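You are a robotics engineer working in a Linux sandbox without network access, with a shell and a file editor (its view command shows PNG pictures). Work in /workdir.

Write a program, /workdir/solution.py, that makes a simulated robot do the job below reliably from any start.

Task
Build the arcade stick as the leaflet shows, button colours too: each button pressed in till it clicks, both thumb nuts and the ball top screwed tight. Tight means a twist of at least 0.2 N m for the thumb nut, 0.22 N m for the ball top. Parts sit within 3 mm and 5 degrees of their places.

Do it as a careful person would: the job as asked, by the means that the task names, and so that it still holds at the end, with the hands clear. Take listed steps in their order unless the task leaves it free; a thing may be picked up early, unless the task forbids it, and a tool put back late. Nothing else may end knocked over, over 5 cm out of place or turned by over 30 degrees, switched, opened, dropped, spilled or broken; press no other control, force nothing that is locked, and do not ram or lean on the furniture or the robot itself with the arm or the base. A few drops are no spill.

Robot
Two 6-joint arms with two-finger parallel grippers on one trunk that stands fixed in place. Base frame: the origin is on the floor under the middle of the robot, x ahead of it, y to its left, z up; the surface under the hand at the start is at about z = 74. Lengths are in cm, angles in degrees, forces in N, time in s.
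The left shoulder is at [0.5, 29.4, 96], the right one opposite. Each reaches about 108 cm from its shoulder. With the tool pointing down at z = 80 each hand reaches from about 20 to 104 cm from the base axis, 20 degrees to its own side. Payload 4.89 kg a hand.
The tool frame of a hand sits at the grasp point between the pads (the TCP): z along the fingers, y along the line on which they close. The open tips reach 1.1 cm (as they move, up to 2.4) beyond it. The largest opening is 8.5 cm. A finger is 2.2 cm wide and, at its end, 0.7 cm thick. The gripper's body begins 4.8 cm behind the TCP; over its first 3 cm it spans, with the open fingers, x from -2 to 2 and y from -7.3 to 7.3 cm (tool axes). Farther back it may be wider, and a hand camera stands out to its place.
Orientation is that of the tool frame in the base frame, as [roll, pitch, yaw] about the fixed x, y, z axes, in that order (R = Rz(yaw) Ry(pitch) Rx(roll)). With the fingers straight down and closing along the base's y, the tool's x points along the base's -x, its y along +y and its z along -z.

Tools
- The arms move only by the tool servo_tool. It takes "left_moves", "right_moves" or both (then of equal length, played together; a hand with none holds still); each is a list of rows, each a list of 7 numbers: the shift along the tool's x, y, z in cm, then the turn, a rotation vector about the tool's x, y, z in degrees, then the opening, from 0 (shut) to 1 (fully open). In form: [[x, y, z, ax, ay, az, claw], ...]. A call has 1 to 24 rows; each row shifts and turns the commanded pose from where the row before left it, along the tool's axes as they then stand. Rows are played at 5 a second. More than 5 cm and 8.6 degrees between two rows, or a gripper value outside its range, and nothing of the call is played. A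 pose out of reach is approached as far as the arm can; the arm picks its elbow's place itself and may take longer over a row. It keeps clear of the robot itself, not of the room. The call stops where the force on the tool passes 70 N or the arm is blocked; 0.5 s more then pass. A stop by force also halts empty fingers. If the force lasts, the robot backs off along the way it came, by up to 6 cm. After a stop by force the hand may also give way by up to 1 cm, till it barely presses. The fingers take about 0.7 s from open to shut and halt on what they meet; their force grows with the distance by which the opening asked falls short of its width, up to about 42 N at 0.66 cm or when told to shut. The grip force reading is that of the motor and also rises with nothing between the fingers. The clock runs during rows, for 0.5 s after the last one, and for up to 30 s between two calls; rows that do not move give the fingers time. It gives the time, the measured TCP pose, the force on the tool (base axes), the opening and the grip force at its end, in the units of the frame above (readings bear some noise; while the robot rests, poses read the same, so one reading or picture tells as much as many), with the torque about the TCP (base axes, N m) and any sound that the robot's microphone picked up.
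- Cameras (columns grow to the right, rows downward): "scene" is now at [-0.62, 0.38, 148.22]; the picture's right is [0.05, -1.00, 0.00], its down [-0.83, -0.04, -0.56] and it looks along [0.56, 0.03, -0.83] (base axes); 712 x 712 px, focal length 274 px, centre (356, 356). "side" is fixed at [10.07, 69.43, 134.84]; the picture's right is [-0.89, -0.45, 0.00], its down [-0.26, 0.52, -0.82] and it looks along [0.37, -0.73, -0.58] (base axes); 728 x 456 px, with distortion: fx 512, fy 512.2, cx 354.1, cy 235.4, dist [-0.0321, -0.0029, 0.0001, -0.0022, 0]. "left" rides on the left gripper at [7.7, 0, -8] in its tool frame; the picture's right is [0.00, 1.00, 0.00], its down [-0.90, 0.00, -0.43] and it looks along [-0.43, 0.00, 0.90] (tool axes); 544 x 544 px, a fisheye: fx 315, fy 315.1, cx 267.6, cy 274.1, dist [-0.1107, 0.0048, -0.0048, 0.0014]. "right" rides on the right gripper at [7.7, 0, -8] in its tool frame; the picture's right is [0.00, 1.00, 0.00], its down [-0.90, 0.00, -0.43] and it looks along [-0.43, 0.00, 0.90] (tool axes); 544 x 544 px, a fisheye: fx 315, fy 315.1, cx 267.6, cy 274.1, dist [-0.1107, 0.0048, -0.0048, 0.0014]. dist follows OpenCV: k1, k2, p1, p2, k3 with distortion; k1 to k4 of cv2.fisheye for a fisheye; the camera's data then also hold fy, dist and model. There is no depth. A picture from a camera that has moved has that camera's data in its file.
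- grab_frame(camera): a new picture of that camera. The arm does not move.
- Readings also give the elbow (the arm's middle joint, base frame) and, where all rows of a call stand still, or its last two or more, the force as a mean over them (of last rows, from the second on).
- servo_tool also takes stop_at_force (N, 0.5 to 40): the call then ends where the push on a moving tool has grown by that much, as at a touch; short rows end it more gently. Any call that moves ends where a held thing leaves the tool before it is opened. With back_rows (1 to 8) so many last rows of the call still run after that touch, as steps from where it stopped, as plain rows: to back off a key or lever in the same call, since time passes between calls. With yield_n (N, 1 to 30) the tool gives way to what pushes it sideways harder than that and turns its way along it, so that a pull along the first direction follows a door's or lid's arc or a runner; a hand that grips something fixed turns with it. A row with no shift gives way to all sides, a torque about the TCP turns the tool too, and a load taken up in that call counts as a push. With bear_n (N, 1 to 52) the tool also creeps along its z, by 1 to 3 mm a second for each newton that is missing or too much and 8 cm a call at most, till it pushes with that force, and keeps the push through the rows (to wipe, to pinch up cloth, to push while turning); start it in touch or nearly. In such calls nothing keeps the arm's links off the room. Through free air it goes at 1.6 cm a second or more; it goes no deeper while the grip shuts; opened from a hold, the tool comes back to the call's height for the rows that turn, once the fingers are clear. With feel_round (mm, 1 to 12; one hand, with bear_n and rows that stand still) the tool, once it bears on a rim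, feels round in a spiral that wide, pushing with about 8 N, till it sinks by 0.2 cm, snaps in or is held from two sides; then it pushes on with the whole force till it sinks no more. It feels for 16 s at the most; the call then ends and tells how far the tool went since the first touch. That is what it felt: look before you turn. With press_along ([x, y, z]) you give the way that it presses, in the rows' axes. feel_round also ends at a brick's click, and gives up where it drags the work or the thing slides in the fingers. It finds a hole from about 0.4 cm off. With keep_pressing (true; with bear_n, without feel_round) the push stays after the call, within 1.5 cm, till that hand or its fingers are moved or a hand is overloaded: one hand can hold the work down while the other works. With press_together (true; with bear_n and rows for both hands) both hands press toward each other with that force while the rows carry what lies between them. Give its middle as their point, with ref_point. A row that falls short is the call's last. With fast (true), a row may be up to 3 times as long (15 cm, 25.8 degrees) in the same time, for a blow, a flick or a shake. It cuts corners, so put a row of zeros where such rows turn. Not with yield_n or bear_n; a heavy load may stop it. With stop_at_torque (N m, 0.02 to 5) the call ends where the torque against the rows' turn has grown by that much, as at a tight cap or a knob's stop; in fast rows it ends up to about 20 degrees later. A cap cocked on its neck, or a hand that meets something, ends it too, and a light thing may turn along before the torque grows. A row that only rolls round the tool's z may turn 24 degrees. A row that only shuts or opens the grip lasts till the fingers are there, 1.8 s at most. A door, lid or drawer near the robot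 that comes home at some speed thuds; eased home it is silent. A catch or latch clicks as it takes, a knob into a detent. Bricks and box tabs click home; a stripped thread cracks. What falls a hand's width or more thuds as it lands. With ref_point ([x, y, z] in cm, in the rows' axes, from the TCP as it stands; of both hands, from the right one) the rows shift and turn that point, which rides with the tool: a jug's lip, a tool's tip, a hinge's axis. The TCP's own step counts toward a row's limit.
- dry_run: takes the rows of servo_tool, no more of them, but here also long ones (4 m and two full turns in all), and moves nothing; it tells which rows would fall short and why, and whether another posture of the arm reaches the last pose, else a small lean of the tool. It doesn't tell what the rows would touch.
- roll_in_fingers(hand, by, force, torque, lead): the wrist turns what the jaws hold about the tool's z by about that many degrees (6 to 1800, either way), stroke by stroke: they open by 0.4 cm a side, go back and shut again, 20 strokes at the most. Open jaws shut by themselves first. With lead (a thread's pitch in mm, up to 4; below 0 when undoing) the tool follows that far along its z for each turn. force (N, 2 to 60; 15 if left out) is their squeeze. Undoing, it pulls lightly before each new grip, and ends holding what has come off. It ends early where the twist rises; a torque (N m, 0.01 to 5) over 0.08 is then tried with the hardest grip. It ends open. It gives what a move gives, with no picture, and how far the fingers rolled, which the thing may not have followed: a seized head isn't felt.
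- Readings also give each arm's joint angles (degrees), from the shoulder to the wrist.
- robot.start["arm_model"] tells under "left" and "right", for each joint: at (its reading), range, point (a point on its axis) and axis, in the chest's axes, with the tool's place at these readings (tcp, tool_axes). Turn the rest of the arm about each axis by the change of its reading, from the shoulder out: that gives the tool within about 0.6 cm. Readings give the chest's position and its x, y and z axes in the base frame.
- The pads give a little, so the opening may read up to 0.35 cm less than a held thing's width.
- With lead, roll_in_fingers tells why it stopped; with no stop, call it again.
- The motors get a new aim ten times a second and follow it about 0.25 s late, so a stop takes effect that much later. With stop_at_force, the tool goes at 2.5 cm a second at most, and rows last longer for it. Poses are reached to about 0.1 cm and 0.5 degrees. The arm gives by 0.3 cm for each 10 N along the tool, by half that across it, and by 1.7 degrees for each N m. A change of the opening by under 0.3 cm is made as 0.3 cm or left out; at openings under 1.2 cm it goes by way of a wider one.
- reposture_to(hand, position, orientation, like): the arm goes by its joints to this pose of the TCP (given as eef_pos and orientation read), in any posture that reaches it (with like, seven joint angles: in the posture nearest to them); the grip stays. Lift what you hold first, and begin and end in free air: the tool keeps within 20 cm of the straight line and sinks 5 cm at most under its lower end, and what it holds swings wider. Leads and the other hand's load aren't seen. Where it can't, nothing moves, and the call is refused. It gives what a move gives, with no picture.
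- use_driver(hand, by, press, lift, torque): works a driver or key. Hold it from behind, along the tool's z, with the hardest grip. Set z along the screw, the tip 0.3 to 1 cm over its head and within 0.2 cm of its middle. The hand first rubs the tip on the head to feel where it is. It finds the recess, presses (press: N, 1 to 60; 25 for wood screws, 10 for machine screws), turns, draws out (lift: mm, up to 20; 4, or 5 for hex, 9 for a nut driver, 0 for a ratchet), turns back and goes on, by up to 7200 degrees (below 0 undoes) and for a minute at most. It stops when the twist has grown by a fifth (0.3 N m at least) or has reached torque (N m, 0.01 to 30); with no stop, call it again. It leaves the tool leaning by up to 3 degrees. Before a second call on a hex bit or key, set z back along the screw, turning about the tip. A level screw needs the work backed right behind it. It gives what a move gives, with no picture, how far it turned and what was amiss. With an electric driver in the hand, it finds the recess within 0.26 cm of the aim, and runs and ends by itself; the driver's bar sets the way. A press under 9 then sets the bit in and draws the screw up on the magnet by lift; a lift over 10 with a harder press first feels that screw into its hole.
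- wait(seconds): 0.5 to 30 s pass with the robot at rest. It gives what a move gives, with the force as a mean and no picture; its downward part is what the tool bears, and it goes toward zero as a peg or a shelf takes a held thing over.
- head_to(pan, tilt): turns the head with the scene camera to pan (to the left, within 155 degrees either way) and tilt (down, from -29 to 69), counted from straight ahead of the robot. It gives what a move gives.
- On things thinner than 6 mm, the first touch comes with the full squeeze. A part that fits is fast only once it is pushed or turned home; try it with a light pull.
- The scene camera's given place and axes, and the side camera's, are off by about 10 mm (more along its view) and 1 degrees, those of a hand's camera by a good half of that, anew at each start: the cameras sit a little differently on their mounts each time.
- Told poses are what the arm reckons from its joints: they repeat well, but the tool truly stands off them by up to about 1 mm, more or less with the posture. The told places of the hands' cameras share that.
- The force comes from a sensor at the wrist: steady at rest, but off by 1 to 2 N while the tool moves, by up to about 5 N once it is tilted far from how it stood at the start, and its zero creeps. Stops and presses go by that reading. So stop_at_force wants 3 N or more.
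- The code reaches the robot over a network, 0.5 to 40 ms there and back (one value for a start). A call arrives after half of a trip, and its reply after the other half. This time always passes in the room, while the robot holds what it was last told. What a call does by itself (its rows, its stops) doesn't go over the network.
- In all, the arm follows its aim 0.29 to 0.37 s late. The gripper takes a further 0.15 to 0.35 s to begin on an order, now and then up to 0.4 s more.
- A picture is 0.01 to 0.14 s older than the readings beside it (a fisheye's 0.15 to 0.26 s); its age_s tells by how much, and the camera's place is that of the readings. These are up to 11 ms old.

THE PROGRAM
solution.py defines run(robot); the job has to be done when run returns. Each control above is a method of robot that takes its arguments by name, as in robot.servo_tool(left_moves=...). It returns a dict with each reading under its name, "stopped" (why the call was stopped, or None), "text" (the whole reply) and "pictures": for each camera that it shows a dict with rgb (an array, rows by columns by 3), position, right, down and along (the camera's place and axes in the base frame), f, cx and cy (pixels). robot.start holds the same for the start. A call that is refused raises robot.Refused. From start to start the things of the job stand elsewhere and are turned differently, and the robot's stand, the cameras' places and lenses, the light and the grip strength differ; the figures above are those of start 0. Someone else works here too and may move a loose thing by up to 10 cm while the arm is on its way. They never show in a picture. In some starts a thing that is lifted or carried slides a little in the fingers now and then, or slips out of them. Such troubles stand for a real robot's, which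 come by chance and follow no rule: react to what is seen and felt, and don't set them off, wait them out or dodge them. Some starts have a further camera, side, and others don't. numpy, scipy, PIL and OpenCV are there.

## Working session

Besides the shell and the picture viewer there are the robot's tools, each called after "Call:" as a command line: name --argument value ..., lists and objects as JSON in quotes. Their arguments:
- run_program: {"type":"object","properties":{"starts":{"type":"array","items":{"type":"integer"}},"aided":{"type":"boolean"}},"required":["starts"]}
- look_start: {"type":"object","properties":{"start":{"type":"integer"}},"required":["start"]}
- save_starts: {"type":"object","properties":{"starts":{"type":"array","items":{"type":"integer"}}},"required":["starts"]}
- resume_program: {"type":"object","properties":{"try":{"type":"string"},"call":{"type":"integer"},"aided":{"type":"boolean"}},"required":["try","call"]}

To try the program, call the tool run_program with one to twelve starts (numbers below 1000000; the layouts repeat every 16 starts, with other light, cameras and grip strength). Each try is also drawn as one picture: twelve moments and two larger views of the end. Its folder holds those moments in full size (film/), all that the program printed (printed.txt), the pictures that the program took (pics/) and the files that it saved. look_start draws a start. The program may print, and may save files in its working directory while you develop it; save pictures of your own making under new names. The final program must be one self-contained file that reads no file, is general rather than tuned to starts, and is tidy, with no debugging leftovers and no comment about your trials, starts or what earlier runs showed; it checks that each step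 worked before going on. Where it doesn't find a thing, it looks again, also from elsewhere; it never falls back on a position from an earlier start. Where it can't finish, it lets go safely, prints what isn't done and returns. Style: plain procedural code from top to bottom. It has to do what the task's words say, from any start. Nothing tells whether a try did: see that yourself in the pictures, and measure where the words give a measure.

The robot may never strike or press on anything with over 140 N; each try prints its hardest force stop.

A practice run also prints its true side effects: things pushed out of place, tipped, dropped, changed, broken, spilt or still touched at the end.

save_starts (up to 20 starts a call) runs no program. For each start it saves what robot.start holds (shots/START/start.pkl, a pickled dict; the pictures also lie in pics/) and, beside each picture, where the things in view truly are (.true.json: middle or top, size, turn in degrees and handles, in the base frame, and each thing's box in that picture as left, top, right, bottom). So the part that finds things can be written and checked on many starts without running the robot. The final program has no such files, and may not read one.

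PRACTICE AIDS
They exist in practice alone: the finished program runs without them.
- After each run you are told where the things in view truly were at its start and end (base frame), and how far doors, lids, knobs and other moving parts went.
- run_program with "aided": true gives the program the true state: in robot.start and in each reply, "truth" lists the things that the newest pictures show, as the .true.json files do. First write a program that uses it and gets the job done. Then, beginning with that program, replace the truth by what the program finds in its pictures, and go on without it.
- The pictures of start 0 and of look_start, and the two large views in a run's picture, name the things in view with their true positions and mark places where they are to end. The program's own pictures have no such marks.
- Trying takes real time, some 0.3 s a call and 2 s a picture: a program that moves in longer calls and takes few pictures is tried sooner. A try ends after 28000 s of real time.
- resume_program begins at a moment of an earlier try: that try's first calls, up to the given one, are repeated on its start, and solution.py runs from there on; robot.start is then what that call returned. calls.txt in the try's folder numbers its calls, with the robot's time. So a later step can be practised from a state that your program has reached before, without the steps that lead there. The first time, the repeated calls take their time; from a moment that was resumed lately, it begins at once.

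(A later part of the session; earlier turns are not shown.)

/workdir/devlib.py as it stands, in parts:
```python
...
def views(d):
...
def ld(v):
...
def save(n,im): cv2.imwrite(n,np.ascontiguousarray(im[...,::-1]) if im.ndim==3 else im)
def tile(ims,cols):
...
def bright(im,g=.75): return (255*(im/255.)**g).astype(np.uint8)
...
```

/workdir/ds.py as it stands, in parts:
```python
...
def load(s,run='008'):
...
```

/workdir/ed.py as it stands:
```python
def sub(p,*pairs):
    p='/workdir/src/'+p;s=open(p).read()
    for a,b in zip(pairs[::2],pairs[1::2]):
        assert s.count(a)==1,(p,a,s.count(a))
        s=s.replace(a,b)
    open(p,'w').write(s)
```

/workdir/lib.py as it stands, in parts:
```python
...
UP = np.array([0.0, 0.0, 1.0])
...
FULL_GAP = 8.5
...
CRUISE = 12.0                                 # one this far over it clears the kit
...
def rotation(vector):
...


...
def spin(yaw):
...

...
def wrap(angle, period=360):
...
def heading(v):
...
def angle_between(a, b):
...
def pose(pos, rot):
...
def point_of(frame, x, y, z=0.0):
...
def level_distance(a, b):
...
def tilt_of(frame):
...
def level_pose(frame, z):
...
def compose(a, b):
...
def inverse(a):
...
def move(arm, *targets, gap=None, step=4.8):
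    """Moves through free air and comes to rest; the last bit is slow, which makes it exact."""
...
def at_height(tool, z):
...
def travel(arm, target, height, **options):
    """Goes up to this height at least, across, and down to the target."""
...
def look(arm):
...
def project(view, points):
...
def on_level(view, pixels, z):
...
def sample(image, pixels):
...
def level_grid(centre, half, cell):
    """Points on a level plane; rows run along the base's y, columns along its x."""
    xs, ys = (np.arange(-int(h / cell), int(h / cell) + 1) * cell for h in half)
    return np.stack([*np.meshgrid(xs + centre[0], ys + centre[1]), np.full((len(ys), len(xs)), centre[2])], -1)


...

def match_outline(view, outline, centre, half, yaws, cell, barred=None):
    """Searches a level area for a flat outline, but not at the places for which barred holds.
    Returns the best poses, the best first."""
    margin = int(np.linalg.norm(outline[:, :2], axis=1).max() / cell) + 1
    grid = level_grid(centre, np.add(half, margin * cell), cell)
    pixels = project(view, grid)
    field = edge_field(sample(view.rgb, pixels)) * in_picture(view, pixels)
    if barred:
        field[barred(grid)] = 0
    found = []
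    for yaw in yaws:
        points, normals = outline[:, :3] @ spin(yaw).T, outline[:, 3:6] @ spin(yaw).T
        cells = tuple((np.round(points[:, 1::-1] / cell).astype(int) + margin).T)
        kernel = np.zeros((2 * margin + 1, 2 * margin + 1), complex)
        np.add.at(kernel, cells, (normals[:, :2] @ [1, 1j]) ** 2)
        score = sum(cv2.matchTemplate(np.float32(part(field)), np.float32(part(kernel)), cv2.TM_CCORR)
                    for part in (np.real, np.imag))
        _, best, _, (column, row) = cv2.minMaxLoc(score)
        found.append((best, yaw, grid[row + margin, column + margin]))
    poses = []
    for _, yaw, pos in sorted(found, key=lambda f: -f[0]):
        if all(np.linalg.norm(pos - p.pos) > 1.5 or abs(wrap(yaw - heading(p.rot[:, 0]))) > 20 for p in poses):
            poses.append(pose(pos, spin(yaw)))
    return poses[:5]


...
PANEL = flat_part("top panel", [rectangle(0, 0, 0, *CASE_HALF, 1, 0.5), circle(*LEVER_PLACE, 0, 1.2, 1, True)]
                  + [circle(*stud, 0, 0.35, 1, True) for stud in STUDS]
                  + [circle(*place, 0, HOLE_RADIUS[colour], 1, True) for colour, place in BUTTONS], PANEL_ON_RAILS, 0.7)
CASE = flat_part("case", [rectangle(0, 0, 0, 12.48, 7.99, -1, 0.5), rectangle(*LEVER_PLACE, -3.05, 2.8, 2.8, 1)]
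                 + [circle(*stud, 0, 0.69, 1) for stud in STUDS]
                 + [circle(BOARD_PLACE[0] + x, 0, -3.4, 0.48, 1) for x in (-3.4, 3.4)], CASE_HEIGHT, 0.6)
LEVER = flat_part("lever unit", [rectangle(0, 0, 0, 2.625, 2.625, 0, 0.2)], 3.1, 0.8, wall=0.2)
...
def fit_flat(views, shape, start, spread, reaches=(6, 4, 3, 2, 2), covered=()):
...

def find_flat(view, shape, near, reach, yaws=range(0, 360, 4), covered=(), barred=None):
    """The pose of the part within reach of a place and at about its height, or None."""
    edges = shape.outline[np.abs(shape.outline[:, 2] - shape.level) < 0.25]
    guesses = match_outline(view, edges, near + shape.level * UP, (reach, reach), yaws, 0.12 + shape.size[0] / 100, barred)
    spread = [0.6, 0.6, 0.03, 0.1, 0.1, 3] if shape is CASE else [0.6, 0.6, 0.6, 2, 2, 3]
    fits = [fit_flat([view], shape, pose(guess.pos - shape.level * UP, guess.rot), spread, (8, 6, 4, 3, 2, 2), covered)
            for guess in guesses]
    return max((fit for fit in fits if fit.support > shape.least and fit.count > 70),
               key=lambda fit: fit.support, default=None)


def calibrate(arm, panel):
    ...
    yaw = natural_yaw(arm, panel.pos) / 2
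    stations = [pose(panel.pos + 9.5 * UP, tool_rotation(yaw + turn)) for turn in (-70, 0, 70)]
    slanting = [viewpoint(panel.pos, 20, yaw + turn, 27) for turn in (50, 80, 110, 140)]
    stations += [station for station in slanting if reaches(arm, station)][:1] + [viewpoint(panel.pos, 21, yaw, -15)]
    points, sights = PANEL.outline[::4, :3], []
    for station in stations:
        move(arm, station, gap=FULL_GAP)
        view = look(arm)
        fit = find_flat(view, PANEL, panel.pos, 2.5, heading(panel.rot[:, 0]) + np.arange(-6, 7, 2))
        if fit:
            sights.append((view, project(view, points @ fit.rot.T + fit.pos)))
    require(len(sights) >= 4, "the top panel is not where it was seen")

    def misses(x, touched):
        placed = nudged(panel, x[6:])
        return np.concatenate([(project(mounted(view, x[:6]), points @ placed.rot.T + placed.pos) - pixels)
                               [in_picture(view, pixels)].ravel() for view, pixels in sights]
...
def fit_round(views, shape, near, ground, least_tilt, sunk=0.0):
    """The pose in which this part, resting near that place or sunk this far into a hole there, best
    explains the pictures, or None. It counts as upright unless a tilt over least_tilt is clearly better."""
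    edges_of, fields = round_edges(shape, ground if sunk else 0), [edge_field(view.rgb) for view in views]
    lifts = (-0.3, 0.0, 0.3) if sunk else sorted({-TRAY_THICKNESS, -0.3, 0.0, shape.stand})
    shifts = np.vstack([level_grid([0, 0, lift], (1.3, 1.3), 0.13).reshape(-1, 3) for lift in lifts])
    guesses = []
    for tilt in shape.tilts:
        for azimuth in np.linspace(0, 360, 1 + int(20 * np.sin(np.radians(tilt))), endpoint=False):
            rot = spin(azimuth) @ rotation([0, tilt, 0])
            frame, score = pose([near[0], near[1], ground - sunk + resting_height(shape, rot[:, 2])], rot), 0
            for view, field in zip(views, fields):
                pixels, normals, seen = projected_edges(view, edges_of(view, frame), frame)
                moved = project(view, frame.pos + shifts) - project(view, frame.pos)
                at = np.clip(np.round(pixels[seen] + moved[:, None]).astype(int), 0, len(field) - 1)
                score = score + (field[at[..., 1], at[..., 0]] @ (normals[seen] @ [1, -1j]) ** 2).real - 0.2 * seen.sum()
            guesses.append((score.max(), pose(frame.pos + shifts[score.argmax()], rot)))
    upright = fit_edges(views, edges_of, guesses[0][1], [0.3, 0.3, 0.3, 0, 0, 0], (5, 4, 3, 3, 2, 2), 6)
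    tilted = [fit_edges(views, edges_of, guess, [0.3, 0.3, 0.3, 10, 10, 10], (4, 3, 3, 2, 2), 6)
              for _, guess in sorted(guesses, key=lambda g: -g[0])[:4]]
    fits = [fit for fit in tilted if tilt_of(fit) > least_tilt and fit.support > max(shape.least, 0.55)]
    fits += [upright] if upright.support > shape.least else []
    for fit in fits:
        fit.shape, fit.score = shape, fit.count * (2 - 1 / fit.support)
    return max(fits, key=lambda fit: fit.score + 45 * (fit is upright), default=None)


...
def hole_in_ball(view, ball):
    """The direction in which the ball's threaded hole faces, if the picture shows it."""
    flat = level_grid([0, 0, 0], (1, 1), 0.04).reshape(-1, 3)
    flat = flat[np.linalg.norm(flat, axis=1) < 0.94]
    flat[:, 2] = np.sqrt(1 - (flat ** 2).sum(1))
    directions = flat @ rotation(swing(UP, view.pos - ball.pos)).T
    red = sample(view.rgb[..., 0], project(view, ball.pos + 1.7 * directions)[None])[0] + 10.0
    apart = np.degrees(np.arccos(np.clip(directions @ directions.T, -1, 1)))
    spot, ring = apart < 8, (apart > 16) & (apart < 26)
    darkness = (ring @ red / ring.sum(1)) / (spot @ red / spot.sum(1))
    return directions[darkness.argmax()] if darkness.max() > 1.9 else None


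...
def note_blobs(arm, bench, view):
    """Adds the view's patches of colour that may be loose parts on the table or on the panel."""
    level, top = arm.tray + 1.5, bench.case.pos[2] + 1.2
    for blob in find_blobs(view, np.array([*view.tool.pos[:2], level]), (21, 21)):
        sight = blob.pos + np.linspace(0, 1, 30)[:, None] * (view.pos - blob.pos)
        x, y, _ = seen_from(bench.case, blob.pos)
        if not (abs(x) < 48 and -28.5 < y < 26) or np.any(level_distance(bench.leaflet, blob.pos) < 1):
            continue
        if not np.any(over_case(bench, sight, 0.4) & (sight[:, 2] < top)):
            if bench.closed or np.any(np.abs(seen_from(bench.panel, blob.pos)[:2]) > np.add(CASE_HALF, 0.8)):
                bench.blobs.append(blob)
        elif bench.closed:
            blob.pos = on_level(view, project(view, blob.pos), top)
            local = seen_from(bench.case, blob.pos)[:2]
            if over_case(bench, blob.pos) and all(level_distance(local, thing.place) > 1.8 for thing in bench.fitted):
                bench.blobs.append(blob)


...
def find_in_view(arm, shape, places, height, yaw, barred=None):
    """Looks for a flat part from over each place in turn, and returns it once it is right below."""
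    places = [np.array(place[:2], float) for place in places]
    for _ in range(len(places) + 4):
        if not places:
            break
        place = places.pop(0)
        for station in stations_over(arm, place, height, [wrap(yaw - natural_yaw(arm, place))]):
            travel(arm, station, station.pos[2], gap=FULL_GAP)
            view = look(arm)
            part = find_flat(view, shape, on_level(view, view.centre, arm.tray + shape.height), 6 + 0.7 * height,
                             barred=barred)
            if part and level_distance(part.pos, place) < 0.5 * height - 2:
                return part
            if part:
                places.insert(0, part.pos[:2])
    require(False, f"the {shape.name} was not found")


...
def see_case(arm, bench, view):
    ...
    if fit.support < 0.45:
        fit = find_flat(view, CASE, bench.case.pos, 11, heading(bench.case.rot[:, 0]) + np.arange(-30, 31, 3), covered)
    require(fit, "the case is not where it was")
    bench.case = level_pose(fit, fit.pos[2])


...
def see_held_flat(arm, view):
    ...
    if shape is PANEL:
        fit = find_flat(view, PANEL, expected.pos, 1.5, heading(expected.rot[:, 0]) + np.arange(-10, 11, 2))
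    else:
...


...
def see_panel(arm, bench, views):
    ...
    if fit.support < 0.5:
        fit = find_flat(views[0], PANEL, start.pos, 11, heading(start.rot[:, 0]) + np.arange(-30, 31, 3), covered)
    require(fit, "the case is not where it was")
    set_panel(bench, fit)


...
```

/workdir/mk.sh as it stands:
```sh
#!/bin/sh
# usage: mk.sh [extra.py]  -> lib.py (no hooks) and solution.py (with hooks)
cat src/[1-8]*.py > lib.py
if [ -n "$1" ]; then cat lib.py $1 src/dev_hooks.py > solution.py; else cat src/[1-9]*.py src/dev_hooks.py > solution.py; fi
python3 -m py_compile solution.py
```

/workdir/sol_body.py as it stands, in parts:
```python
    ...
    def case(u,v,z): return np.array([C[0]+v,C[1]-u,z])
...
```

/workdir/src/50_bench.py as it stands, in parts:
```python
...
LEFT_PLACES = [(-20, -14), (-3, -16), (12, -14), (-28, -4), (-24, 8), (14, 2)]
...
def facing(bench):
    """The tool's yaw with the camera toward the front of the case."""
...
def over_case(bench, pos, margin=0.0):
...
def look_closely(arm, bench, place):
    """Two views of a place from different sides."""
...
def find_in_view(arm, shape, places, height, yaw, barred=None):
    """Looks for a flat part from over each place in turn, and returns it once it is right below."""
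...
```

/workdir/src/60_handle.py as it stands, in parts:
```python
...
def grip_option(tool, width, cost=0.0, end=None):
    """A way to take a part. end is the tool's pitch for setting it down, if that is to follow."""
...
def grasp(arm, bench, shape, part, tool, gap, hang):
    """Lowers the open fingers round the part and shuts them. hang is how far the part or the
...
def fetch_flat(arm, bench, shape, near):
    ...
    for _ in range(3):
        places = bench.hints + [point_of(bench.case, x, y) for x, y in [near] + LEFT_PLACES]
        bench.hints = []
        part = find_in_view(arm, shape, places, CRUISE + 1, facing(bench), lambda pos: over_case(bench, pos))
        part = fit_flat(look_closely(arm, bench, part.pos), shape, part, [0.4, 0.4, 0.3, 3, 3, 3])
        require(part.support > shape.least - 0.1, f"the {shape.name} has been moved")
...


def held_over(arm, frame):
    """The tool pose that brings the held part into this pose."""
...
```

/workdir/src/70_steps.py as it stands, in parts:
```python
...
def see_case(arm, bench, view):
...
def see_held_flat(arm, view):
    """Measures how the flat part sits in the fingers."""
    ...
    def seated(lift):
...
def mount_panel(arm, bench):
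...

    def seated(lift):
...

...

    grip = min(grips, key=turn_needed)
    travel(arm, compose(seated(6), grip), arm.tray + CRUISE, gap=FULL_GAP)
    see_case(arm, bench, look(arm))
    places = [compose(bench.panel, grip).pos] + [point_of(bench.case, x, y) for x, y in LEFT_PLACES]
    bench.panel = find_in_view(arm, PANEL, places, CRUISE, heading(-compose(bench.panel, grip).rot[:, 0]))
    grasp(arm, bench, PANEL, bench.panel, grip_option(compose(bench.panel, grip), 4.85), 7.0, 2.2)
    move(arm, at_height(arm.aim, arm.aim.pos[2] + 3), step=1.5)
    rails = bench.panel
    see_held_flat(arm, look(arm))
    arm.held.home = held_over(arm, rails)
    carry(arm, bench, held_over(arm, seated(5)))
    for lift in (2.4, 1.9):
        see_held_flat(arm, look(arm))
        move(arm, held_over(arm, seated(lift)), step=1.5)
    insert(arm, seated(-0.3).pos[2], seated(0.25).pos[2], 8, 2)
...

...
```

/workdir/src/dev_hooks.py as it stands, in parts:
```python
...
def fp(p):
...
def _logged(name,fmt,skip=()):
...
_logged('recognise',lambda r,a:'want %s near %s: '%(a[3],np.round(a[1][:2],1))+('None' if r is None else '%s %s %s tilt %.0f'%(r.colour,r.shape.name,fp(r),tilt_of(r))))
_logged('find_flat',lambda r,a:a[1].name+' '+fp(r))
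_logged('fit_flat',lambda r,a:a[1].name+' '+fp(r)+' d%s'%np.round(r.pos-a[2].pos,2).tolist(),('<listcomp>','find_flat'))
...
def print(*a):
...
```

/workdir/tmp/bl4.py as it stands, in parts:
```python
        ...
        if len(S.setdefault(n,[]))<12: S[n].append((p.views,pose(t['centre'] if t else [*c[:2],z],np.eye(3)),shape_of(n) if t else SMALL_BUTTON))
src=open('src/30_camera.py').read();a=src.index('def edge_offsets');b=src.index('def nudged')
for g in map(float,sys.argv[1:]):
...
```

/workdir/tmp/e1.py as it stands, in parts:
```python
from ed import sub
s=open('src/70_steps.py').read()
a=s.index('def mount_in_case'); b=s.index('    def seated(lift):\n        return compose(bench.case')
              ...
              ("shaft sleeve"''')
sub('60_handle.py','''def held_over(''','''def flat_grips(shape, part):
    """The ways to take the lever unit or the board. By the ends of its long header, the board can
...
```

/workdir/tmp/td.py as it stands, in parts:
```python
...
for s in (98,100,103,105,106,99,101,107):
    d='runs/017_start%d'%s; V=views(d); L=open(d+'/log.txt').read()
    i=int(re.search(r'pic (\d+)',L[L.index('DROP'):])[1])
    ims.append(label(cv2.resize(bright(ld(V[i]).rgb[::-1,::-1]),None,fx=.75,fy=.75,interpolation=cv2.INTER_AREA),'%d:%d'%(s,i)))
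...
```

View /workdir/tmp/a.png

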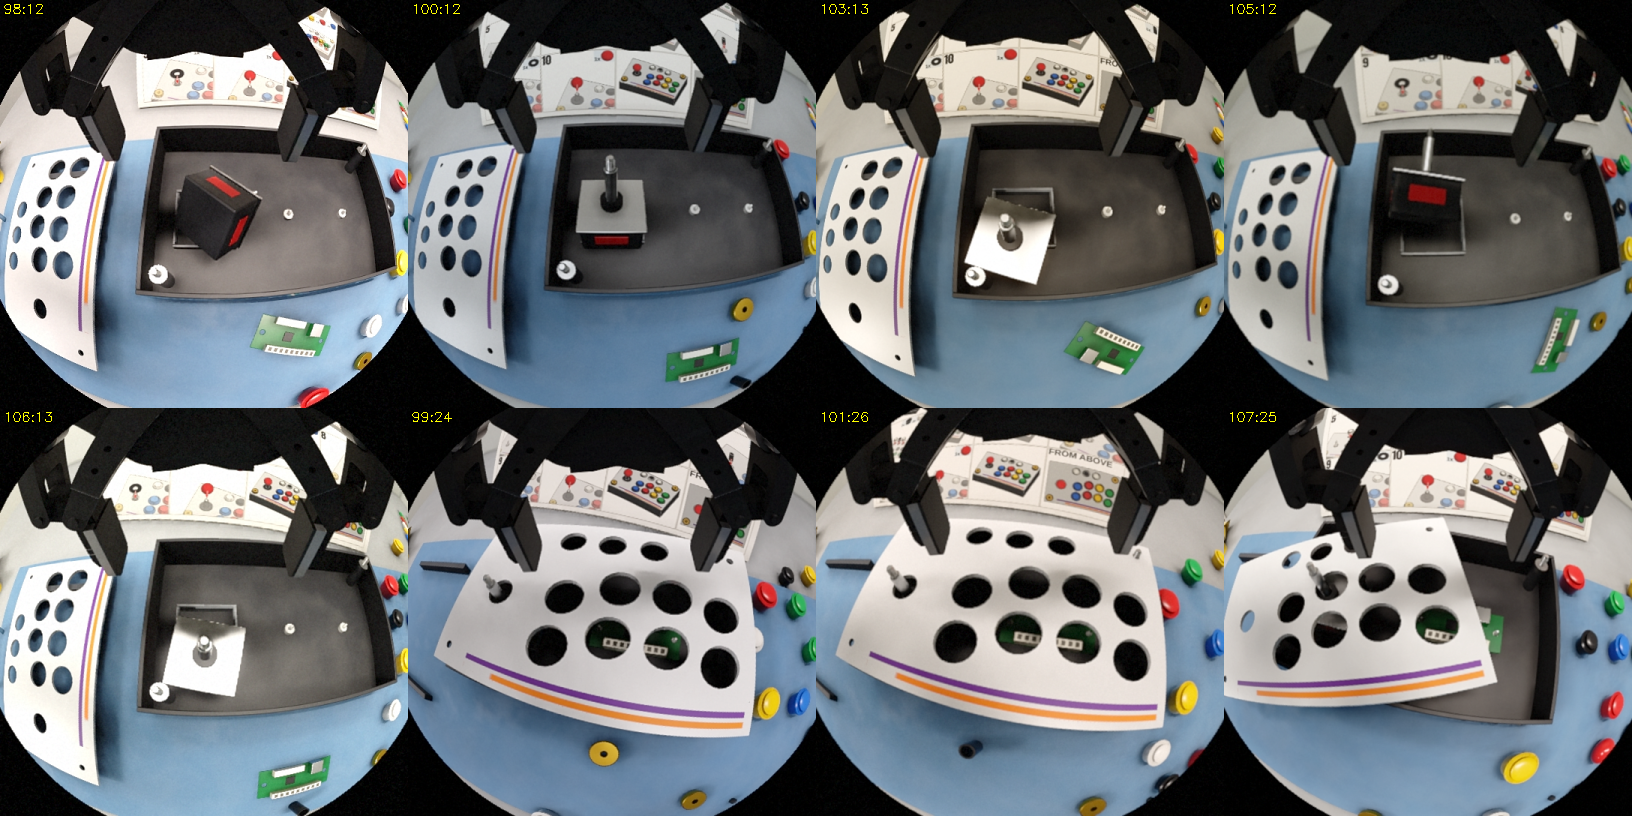

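```bash
cd /workdir && cp -r src src_bak16 && python3 - <<'E'
from ed import sub
sub('30_camera.py','''def match_outline(view, outline, centre, half, yaws, cell, barred=None):
    """Searches a level area for a flat outline, but not at the places for which barred holds.
    Returns the best poses, the best first."""
    margin = int(np.linalg.norm(outline[:, :2], axis=1).max() / cell) + 1
    grid = level_grid(centre, np.add(half, margin * cell), cell)
''','''def match_outline(view, outline, plane, reach, turns, cell, barred=None):
    """Searches the plane of a pose for a flat outline, but not at the places for which barred holds.
    Returns the best poses, the best first."""
    margin = int(np.linalg.norm(outline[:, :2], axis=1).max() / cell) + 1
    grid = level_grid(np.zeros(3), reach + margin * cell, cell) @ plane.rot.T + plane.pos
''','''    for yaw in yaws:
        points, normals = outline[:, :3] @ spin(yaw).T, outline[:, 3:6] @ spin(yaw).T
''','''    for turn in turns:
        points, normals = outline[:, :3] @ spin(turn).T, outline[:, 3:6] @ spin(turn).T
''','''        found.append((best, yaw, grid[row + margin, column + margin]))
    poses = []
    for _, yaw, pos in sorted(found, key=lambda f: -f[0]):
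        if all(np.linalg.norm(pos - p.pos) > 1.5 or abs(wrap(yaw - heading(p.rot[:, 0]))) > 20 for p in poses):
            poses.append(pose(pos, spin(yaw)))
''','''        found.append((best, pose(grid[row + margin, column + margin], plane.rot @ spin(turn))))
    poses = []
    for _, new in sorted(found, key=lambda f: -f[0]):
        if all(np.linalg.norm(new.pos - p.pos) > 1.5 or angle_between(new.rot[:, 0], p.rot[:, 0]) > 20 for p in poses):
            poses.append(new)
''','''    """Points on a level plane; rows run along the base's y, columns along its x."""
    xs, ys = (np.arange(-int(h / cell), int(h / cell) + 1) * cell for h in half)
    return np.stack([*np.meshgrid(xs + centre[0], ys + centre[1]), np.full((len(ys), len(xs)), centre[2])], -1)
''','''    """Points on a level square; rows run along y, columns along x."""
    steps = np.arange(-int(half / cell), int(half / cell) + 1) * cell
    return np.stack(np.meshgrid(steps, steps, [0.0]), -1)[:, :, 0] + centre
''')
sub('45_round.py','level_grid([0, 0, lift], (1.3, 1.3), 0.13)','level_grid([0, 0, lift], 1.3, 0.13)','level_grid([0, 0, 0], (1, 1), 0.04)','level_grid([0, 0, 0], 1, 0.04)')
sub('35_flat.py','''def find_flat(view, shape, near, reach, yaws=range(0, 360, 4), covered=(), barred=None):
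    """The pose of the part within reach of a place and at about its height, or None."""
    edges = shape.outline[np.abs(shape.outline[:, 2] - shape.level) < 0.25]
    guesses = match_outline(view, edges, near + shape.level * UP, (reach, reach), yaws, 0.12 + shape.size[0] / 100, barred)
    spread = [0.6, 0.6, 0.03, 0.1, 0.1, 3] if shape is CASE else [0.6, 0.6, 0.6, 2, 2, 3]
    fits = [fit_flat([view], shape, pose(guess.pos - shape.level * UP, guess.rot), spread, (8, 6, 4, 3, 2, 2), covered)
            for guess in guesses]
''','''def find_flat(views, shape, near, reach, turns=range(0, 360, 4), covered=(), barred=None):
    """The pose of the part in about the plane of the pose near and within reach of it, or None."""
    edges, lift = shape.outline[np.abs(shape.outline[:, 2] - shape.level) < 0.25], pose(shape.level * UP, np.eye(3))
    guesses = match_outline(views[0], edges, compose(near, lift), reach, turns, 0.12 + shape.size[0] / 100, barred)
    spread = [0.6, 0.6, 0.03, 0.1, 0.1, 3] if shape is CASE else [0.6, 0.6, 0.6, 2, 2, 3]
    fits = [fit_flat(views, shape, compose(guess, inverse(lift)), spread, (8, 6, 4, 3, 2, 2), covered) for guess in guesses]
''',"find_flat(view, PANEL, panel.pos, 2.5, heading(panel.rot[:, 0]) + np.arange(-6, 7, 2))","find_flat([view], PANEL, level_pose(panel, panel.pos[2]), 2.5, range(-6, 7, 2))")
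sub('50_bench.py',"np.array([*view.tool.pos[:2], level]), (21, 21))","np.array([*view.tool.pos[:2], level]), 21)",
'''            part = find_flat(view, shape, on_level(view, view.centre, arm.tray + shape.height), 6 + 0.7 * height,
                             barred=barred)
''','''            middle = pose(on_level(view, view.centre, arm.tray + shape.height), np.eye(3))
            part = find_flat([view], shape, middle, 6 + 0.7 * height, barred=barred)
''')
sub('70_steps.py',"find_flat(view, CASE, bench.case.pos, 11, heading(bench.case.rot[:, 0]) + np.arange(-30, 31, 3), covered)","find_flat([view], CASE, bench.case, 11, range(-30, 31, 3), covered)",
"find_flat(view, PANEL, expected.pos, 1.5, heading(expected.rot[:, 0]) + np.arange(-10, 11, 2))","find_flat([view], PANEL, expected, 1.5, range(-10, 11, 2))",
"find_flat(views[0], PANEL, start.pos, 11, heading(start.rot[:, 0]) + np.arange(-30, 31, 3), covered)","find_flat(views, PANEL, start, 11, range(-30, 31, 3), covered)")
E
./mk.sh; cat > tmp/tf.py <<'E'
from devlib import *
import re,time,sys
import lib
from lib import *
cv2.setNumThreads(1)
for s in map(int,sys.argv[1:]):
    d='runs/017_start%d'%s; V=views(d); L=open(d+'/log.txt').read()
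    ids=[int(x) for x in re.findall(r'pic (\d+)',L[L.index('DROP'):])]
    shape=PANEL if 'DROP top' in L else LEVER
    v0=V[ids[0]]
    others=[V[i] for i in ids if i in V and 5<np.linalg.norm(V[i].pos-v0.pos)<17]
    vs=[ld(v0)]+[ld(o) for o in others[:1]]
    print(s,shape.name,len(vs),re.findall(shape.name+r' \[[^;\n]*? t\d+',L)[-1])
    for tilt in (0,10,20):
        t=time.time(); R=[]
        for lift,a in product((0,1.5,3,4.5),range(0,360,45 if tilt else 360)):
            f=find_flat(vs,shape,pose([*v0.tool.pos[:2],v0.tray+shape.height+lift],rotation(spin(a)@[tilt,0,0])),11,range(0,90 if shape is LEVER else 360,4))
            if f: R.append((round(f.support,2),f.count,f.pos.round(1).tolist(),round(tilt_of(f)),round(heading(f.rot[:,0]))))
        print('   ',tilt,len(R),'%.0fs'%(time.time()-t),sorted(R)[::-1][:3])
E
(./py tmp/tf.py 98 100 103 99 > tmp/o1.txt & ./py tmp/tf.py 105 106 101 107 > tmp/o2.txt; wait); cat tmp/o1.txt tmp/o2.txt | sed 's/np.float64//g'
```

```text
98 lever unit 2 lever unit [56.1, 15.2, 77.6] y47 t121
    0 0 0s []
    10 0 3s []
    20 0 3s []
100 lever unit 2 lever unit [55.3, 12.5, 79.8] y0 t13
    0 0 0s []
    10 7 3s [((0.96), 207, [55.2, 12.5, 78.9], 14, 90), ((0.96), 207, [55.2, 12.5, 78.9], 14, 0), ((0.96), 207, [55.2, 12.5, 78.9], 14, 0)]
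    20 3 3s [((0.96), 208, [55.2, 12.5, 78.9], 14, 90), ((0.96), 208, [55.2, 12.5, 78.9], 14, 0), ((0.93), 201, [55.1, 12.5, 78.9], 14, 90)]
103 lever unit 2 lever unit [42.4, 18.4, 80.2] y163 t4
    0 2 0s [((0.89), 193, [42.6, 18.3, 79.3], 2, 73), ((0.89), 192, [42.6, 18.3, 79.3], 2, 73)]
    10 1 3s [((0.82), 177, [42.6, 18.3, 79.2], 6, 73)]
    20 0 3s []
99 top panel 1 top panel [46.0, 5.0, 80.9] y-92 t6
    0 2 1s [((0.99), 383, [46.0, 5.0, 81.1], 6, -91), ((0.99), 383, [46.0, 5.0, 81.1], 6, -91)]
    10 8 12s [((0.99), 383, [46.0, 5.0, 81.1], 6, -91), ((0.99), 383, [46.0, 5.0, 81.1], 6, -91), ((0.99), 383, [46.0, 5.0, 81.1], 6, -91)]
    20 0 12s []
105 lever unit 2 lever unit [53.9, 13.1, 79.4] y-94 t74
    0 0 0s []
    10 0 3s []
    20 0 3s []
106 lever unit 2 lever unit [42.4, 17.6, 80.2] y-10 t6
    0 2 0s [((0.89), 192, [42.3, 17.7, 79.4], 3, 79), ((0.88), 190, [42.3, 17.7, 79.4], 3, 79)]
    10 5 3s [((0.9), 194, [42.3, 17.7, 79.4], 5, 80), ((0.89), 193, [42.3, 17.7, 79.4], 5, 80), ((0.83), 179, [42.3, 17.7, 79.4], 6, 79)]
    20 0 3s []
101 top panel 1 top panel [66.0, 10.1, 80.3] y-90 t5
    0 2 2s [((1.0), 392, [66.0, 10.0, 80.4], 5, -91), ((1.0), 392, [66.0, 10.0, 80.4], 5, -91)]
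    10 8 12s [((1.0), 392, [66.0, 10.0, 80.4], 6, -91), ((1.0), 392, [66.0, 10.0, 80.4], 6, -91), ((1.0), 392, [66.0, 10.0, 80.4], 6, -91)]
    20 0 12s []
107 top panel 2 top panel [53.5, 17.9, 80.5] y-68 t6
    0 2 2s [((0.79), 363, [53.4, 18.0, 80.7], 6, -68), ((0.79), 362, [53.4, 18.0, 80.7], 6, -68)]
    10 8 13s [((0.79), 363, [53.4, 18.0, 80.7], 6, -68), ((0.79), 363, [53.4, 18.0, 80.7], 6, -68), ((0.79), 363, [53.4, 18.0, 80.7], 6, -68)]
    20 0 14s []
```

```bash
cd /workdir && cat > tmp/tg.py <<'E'
from devlib import *
import lib
from lib import *
ims=[]
for d,i,p,r in (('016_start80',13,[55.61,12.69,80.62],[0.2,1.0,89.9]),('016_start94',14,[50.56,17.6,80.7],[0,0,90])):
    v=ld(views('runs/'+d)[i]); fr=pose(p,rotation(r)); fr=fit_flat([v],LEVER,fr,[.2,.2,.1,1,1,1]); print(fr)
    for off in (2.4,2.5):
        a,z=np.meshgrid(np.arange(-3.5,3.5,.02),np.arange(1,-4.5,-.02))
        P=np.stack([-a,0*a+off,z],-1)@fr.rot.T+fr.pos
        im=bright(sample(v.rgb,project(v,P)),.45).copy()
        for k in range(-3,4): cv2.line(im,(int((k+3.5)/.02),0),(int((k+3.5)/.02),275),(0,255,0),1) if k in(-2,0,2) else 0
        for k in range(0,5): cv2.line(im,(0,int((k+1)/.02)),(30,int((k+1)/.02)),(0,255,0),1)
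        ims.append(im)
top=tile(ims,4)
ims=[]
for s,ids in ((98,(12,13)),(105,(12,13))):
    V=views('runs/017_start%d'%s)
    for i in ids:
        v=ld(V[i]); c=project(v,np.array({98:[56.1,15.2,77.6],105:[53.9,13.1,79.4]}[s])).astype(int)
        ims.append(bright(cv2.resize(cv2.getRectSubPix(v.rgb,(175,175),tuple(map(float,c))),None,fx=2,fy=2,interpolation=cv2.INTER_CUBIC),.5)[::-1,::-1])
save('tmp/a.png',np.vstack([top,tile(ims,4)]))
E
./py tmp/tg.py; python3 -c "
import json;print([t for t in json.load(open('/workdir/shots/0/pics/000_scene.true.json'))] [:2])" 2>/dev/null | cut -c1-700
```

```text
namespace(pos=array([55.61490681, 12.69100981, 80.6133367 ]), rot=array([[ 0.00321195, -0.99988833,  0.01459477],
       [ 0.99994254,  0.00336072,  0.01017986],
       [-0.01022778,  0.01456124,  0.99984167]]), support=np.float64(0.8404255319148937), count=79)
namespace(pos=array([50.60894027, 17.68852378, 80.56995508]), rot=array([[-0.00173597, -0.99983018,  0.01834636],
       [ 0.99999559, -0.00177985, -0.00237559],
       [ 0.00240784,  0.01834216,  0.99982887]]), support=np.float64(0.8817204301075269), count=82)
['time_s', 'things']
```

View /workdir/tmp/a.png

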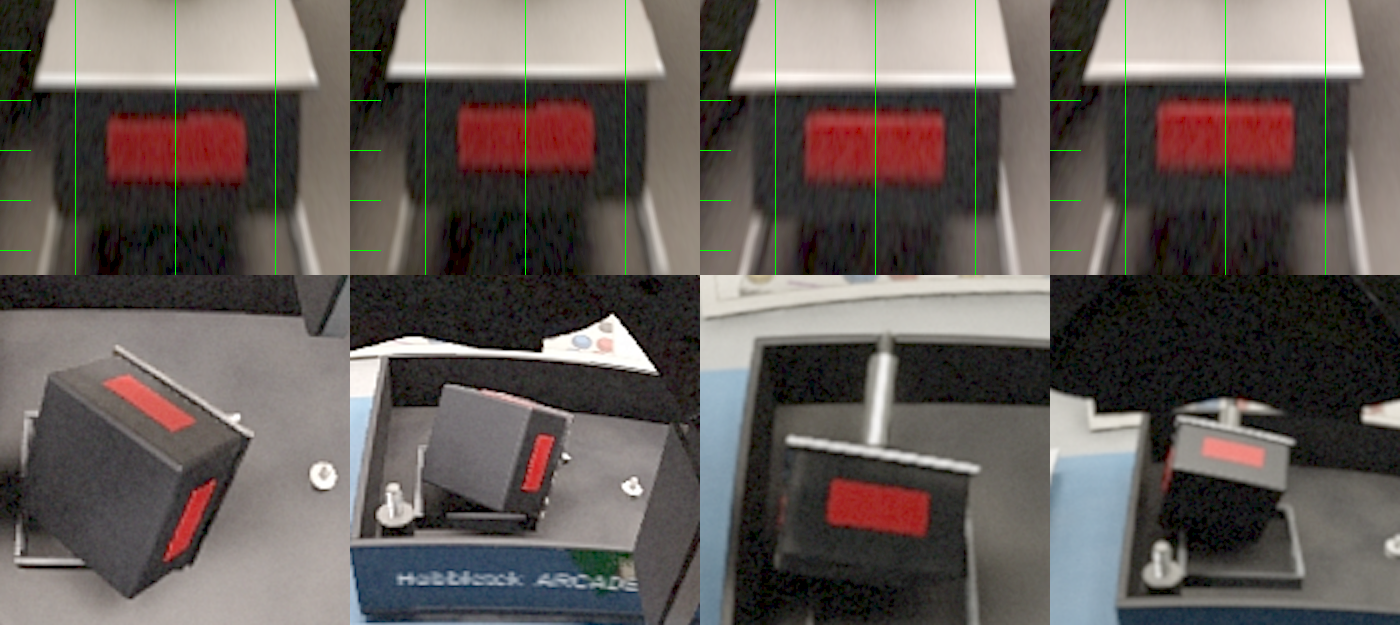

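```bash
cd /workdir && python3 - <<'E'
from ed import sub
open('src/50_bench.py','a').write('''def find_fallen(arm, bench, shape):
    """Looks where a flat part has left the fingers, if it has; there it may lie tilted on other things."""
    if not bench.hints:
        return None
    place = bench.hints.pop()
    views = look_closely(arm, bench, place)
    for tilt in (0, 10, 20, 30) if views else ():
        planes = [pose([*place[:2], arm.tray + shape.height + lift], rotation(spin(azimuth) @ [tilt, 0, 0]))
                  for lift in (0, 1.5, 3, 4.5) for azimuth in range(0, 360, 45 if tilt else 360)]
        fits = [find_flat(views, shape, plane, 11) for plane in planes]
        fits = [fit for fit in fits if fit and fit.pos[2] > arm.tray + shape.height - 1]
        if fits:
            return max(fits, key=lambda fit: fit.support)
    return None


''')
sub('60_handle.py','''        places = bench.hints + [point_of(bench.case, x, y) for x, y in [near] + LEFT_PLACES]
        bench.hints = []
        part = find_in_view(arm, shape, places, CRUISE + 1, facing(bench), lambda pos: over_case(bench, pos))
''','''        places = [point_of(bench.case, x, y) for x, y in [near] + LEFT_PLACES]
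        part = (find_fallen(arm, bench, shape)
                or find_in_view(arm, shape, places, CRUISE + 1, facing(bench), lambda pos: over_case(bench, pos)))
''')
sub('70_steps.py','''    grip = min(grips, key=turn_needed)
    travel(arm, compose(seated(6), grip), arm.tray + CRUISE, gap=FULL_GAP)
    see_case(arm, bench, look(arm))
    places = [compose(bench.panel, grip).pos] + [point_of(bench.case, x, y) for x, y in LEFT_PLACES]
    bench.panel = find_in_view(arm, PANEL, places, CRUISE, heading(-compose(bench.panel, grip).rot[:, 0]))
    grasp(arm, bench, PANEL, bench.panel, grip_option(compose(bench.panel, grip), 4.85), 7.0, 2.2)
    move(arm, at_height(arm.aim, arm.aim.pos[2] + 3), step=1.5)
    rails = bench.panel
    see_held_flat(arm, look(arm))
    arm.held.home = held_over(arm, rails)
''','''    grip = min(grips, key=turn_needed)
    panel = find_fallen(arm, bench, PANEL)
    if not panel or level_distance(panel.pos, bench.case.pos) > 20:
        travel(arm, compose(seated(6), grip), arm.tray + CRUISE, gap=FULL_GAP)
        see_case(arm, bench, look(arm))
    if not panel:
        tool = compose(bench.panel, grip)
        places = [tool.pos] + [point_of(bench.case, x, y) for x, y in LEFT_PLACES]
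        panel = bench.panel = find_in_view(arm, PANEL, places, CRUISE, heading(-tool.rot[:, 0]))
    grasp(arm, bench, PANEL, panel, grip_option(compose(panel, grip), 4.85), 7.0, 2.2)
    arm.held.home = held_over(arm, bench.panel)
    move(arm, at_height(arm.aim, arm.aim.pos[2] + 3), step=1.5)
    see_held_flat(arm, look(arm))
''')
E
tail -c 300 src/50_bench.py; grep -n "return part" -A6 src/50_bench.py | tail -12
```

```text
zimuth in range(0, 360, 45 if tilt else 360)]
        fits = [find_flat(views, shape, plane, 11) for plane in planes]
        fits = [fit for fit in fits if fit and fit.pos[2] > arm.tray + shape.height - 1]
        if fits:
            return max(fits, key=lambda fit: fit.support)
    return None


193-
194-
195-def settle(arm, bench, part, ground, views):
196-    """Completes a found part: the level of the ground round it, and which way a ball's hole faces."""
--
234:                return part
235-            if part:
236-                places.insert(0, part.pos[:2])
237-    require(False, f"the {shape.name} was not found")
238-
239-
240-def find_fallen(arm, bench, shape):
```

```bash
cd /workdir && cat > tmp/plan2.py <<'E'
def plan(rng):
    todo={'thumb nut':1,'small button':1,'button':2,'sleeve':1,'washer':1,'ball top':1}
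    todo[['lever unit','encoder board','encoder board','top panel'][int(rng.integers(4))]]=1
    return todo,{'thumb nut':.3,'small button':.2,'button':.2,'sleeve':.5,'washer':.5,'ball top':.5}
E
python3 - <<'E'
import re
s=open('/workdir/src/dev_hooks.py').read()
s=s.replace("_logged('find_flat',lambda r,a:a[1].name+' '+fp(r))","_logged('find_flat',lambda r,a:a[1].name+' '+fp(r),('<listcomp>','find_fallen'))\n_logged('find_fallen',lambda r,a:a[2].name+' '+fp(r))")
open('/workdir/src/dev_hooks.py','w').write(s)
E
./mk.sh; ./py tmp/smoke.py | tail -3 | cut -c1-100; cat tmp/inject.py tmp/plan2.py >> solution.py; python3 -m py_compile solution.py
```

```text
[#115] find the case and the top panel: the views of the panel disagree
[#115] Not done: find the case and the top panel, lever unit, encoder board, top panel, clear the wa
[#115] cpu 3 s, real 3 s
```

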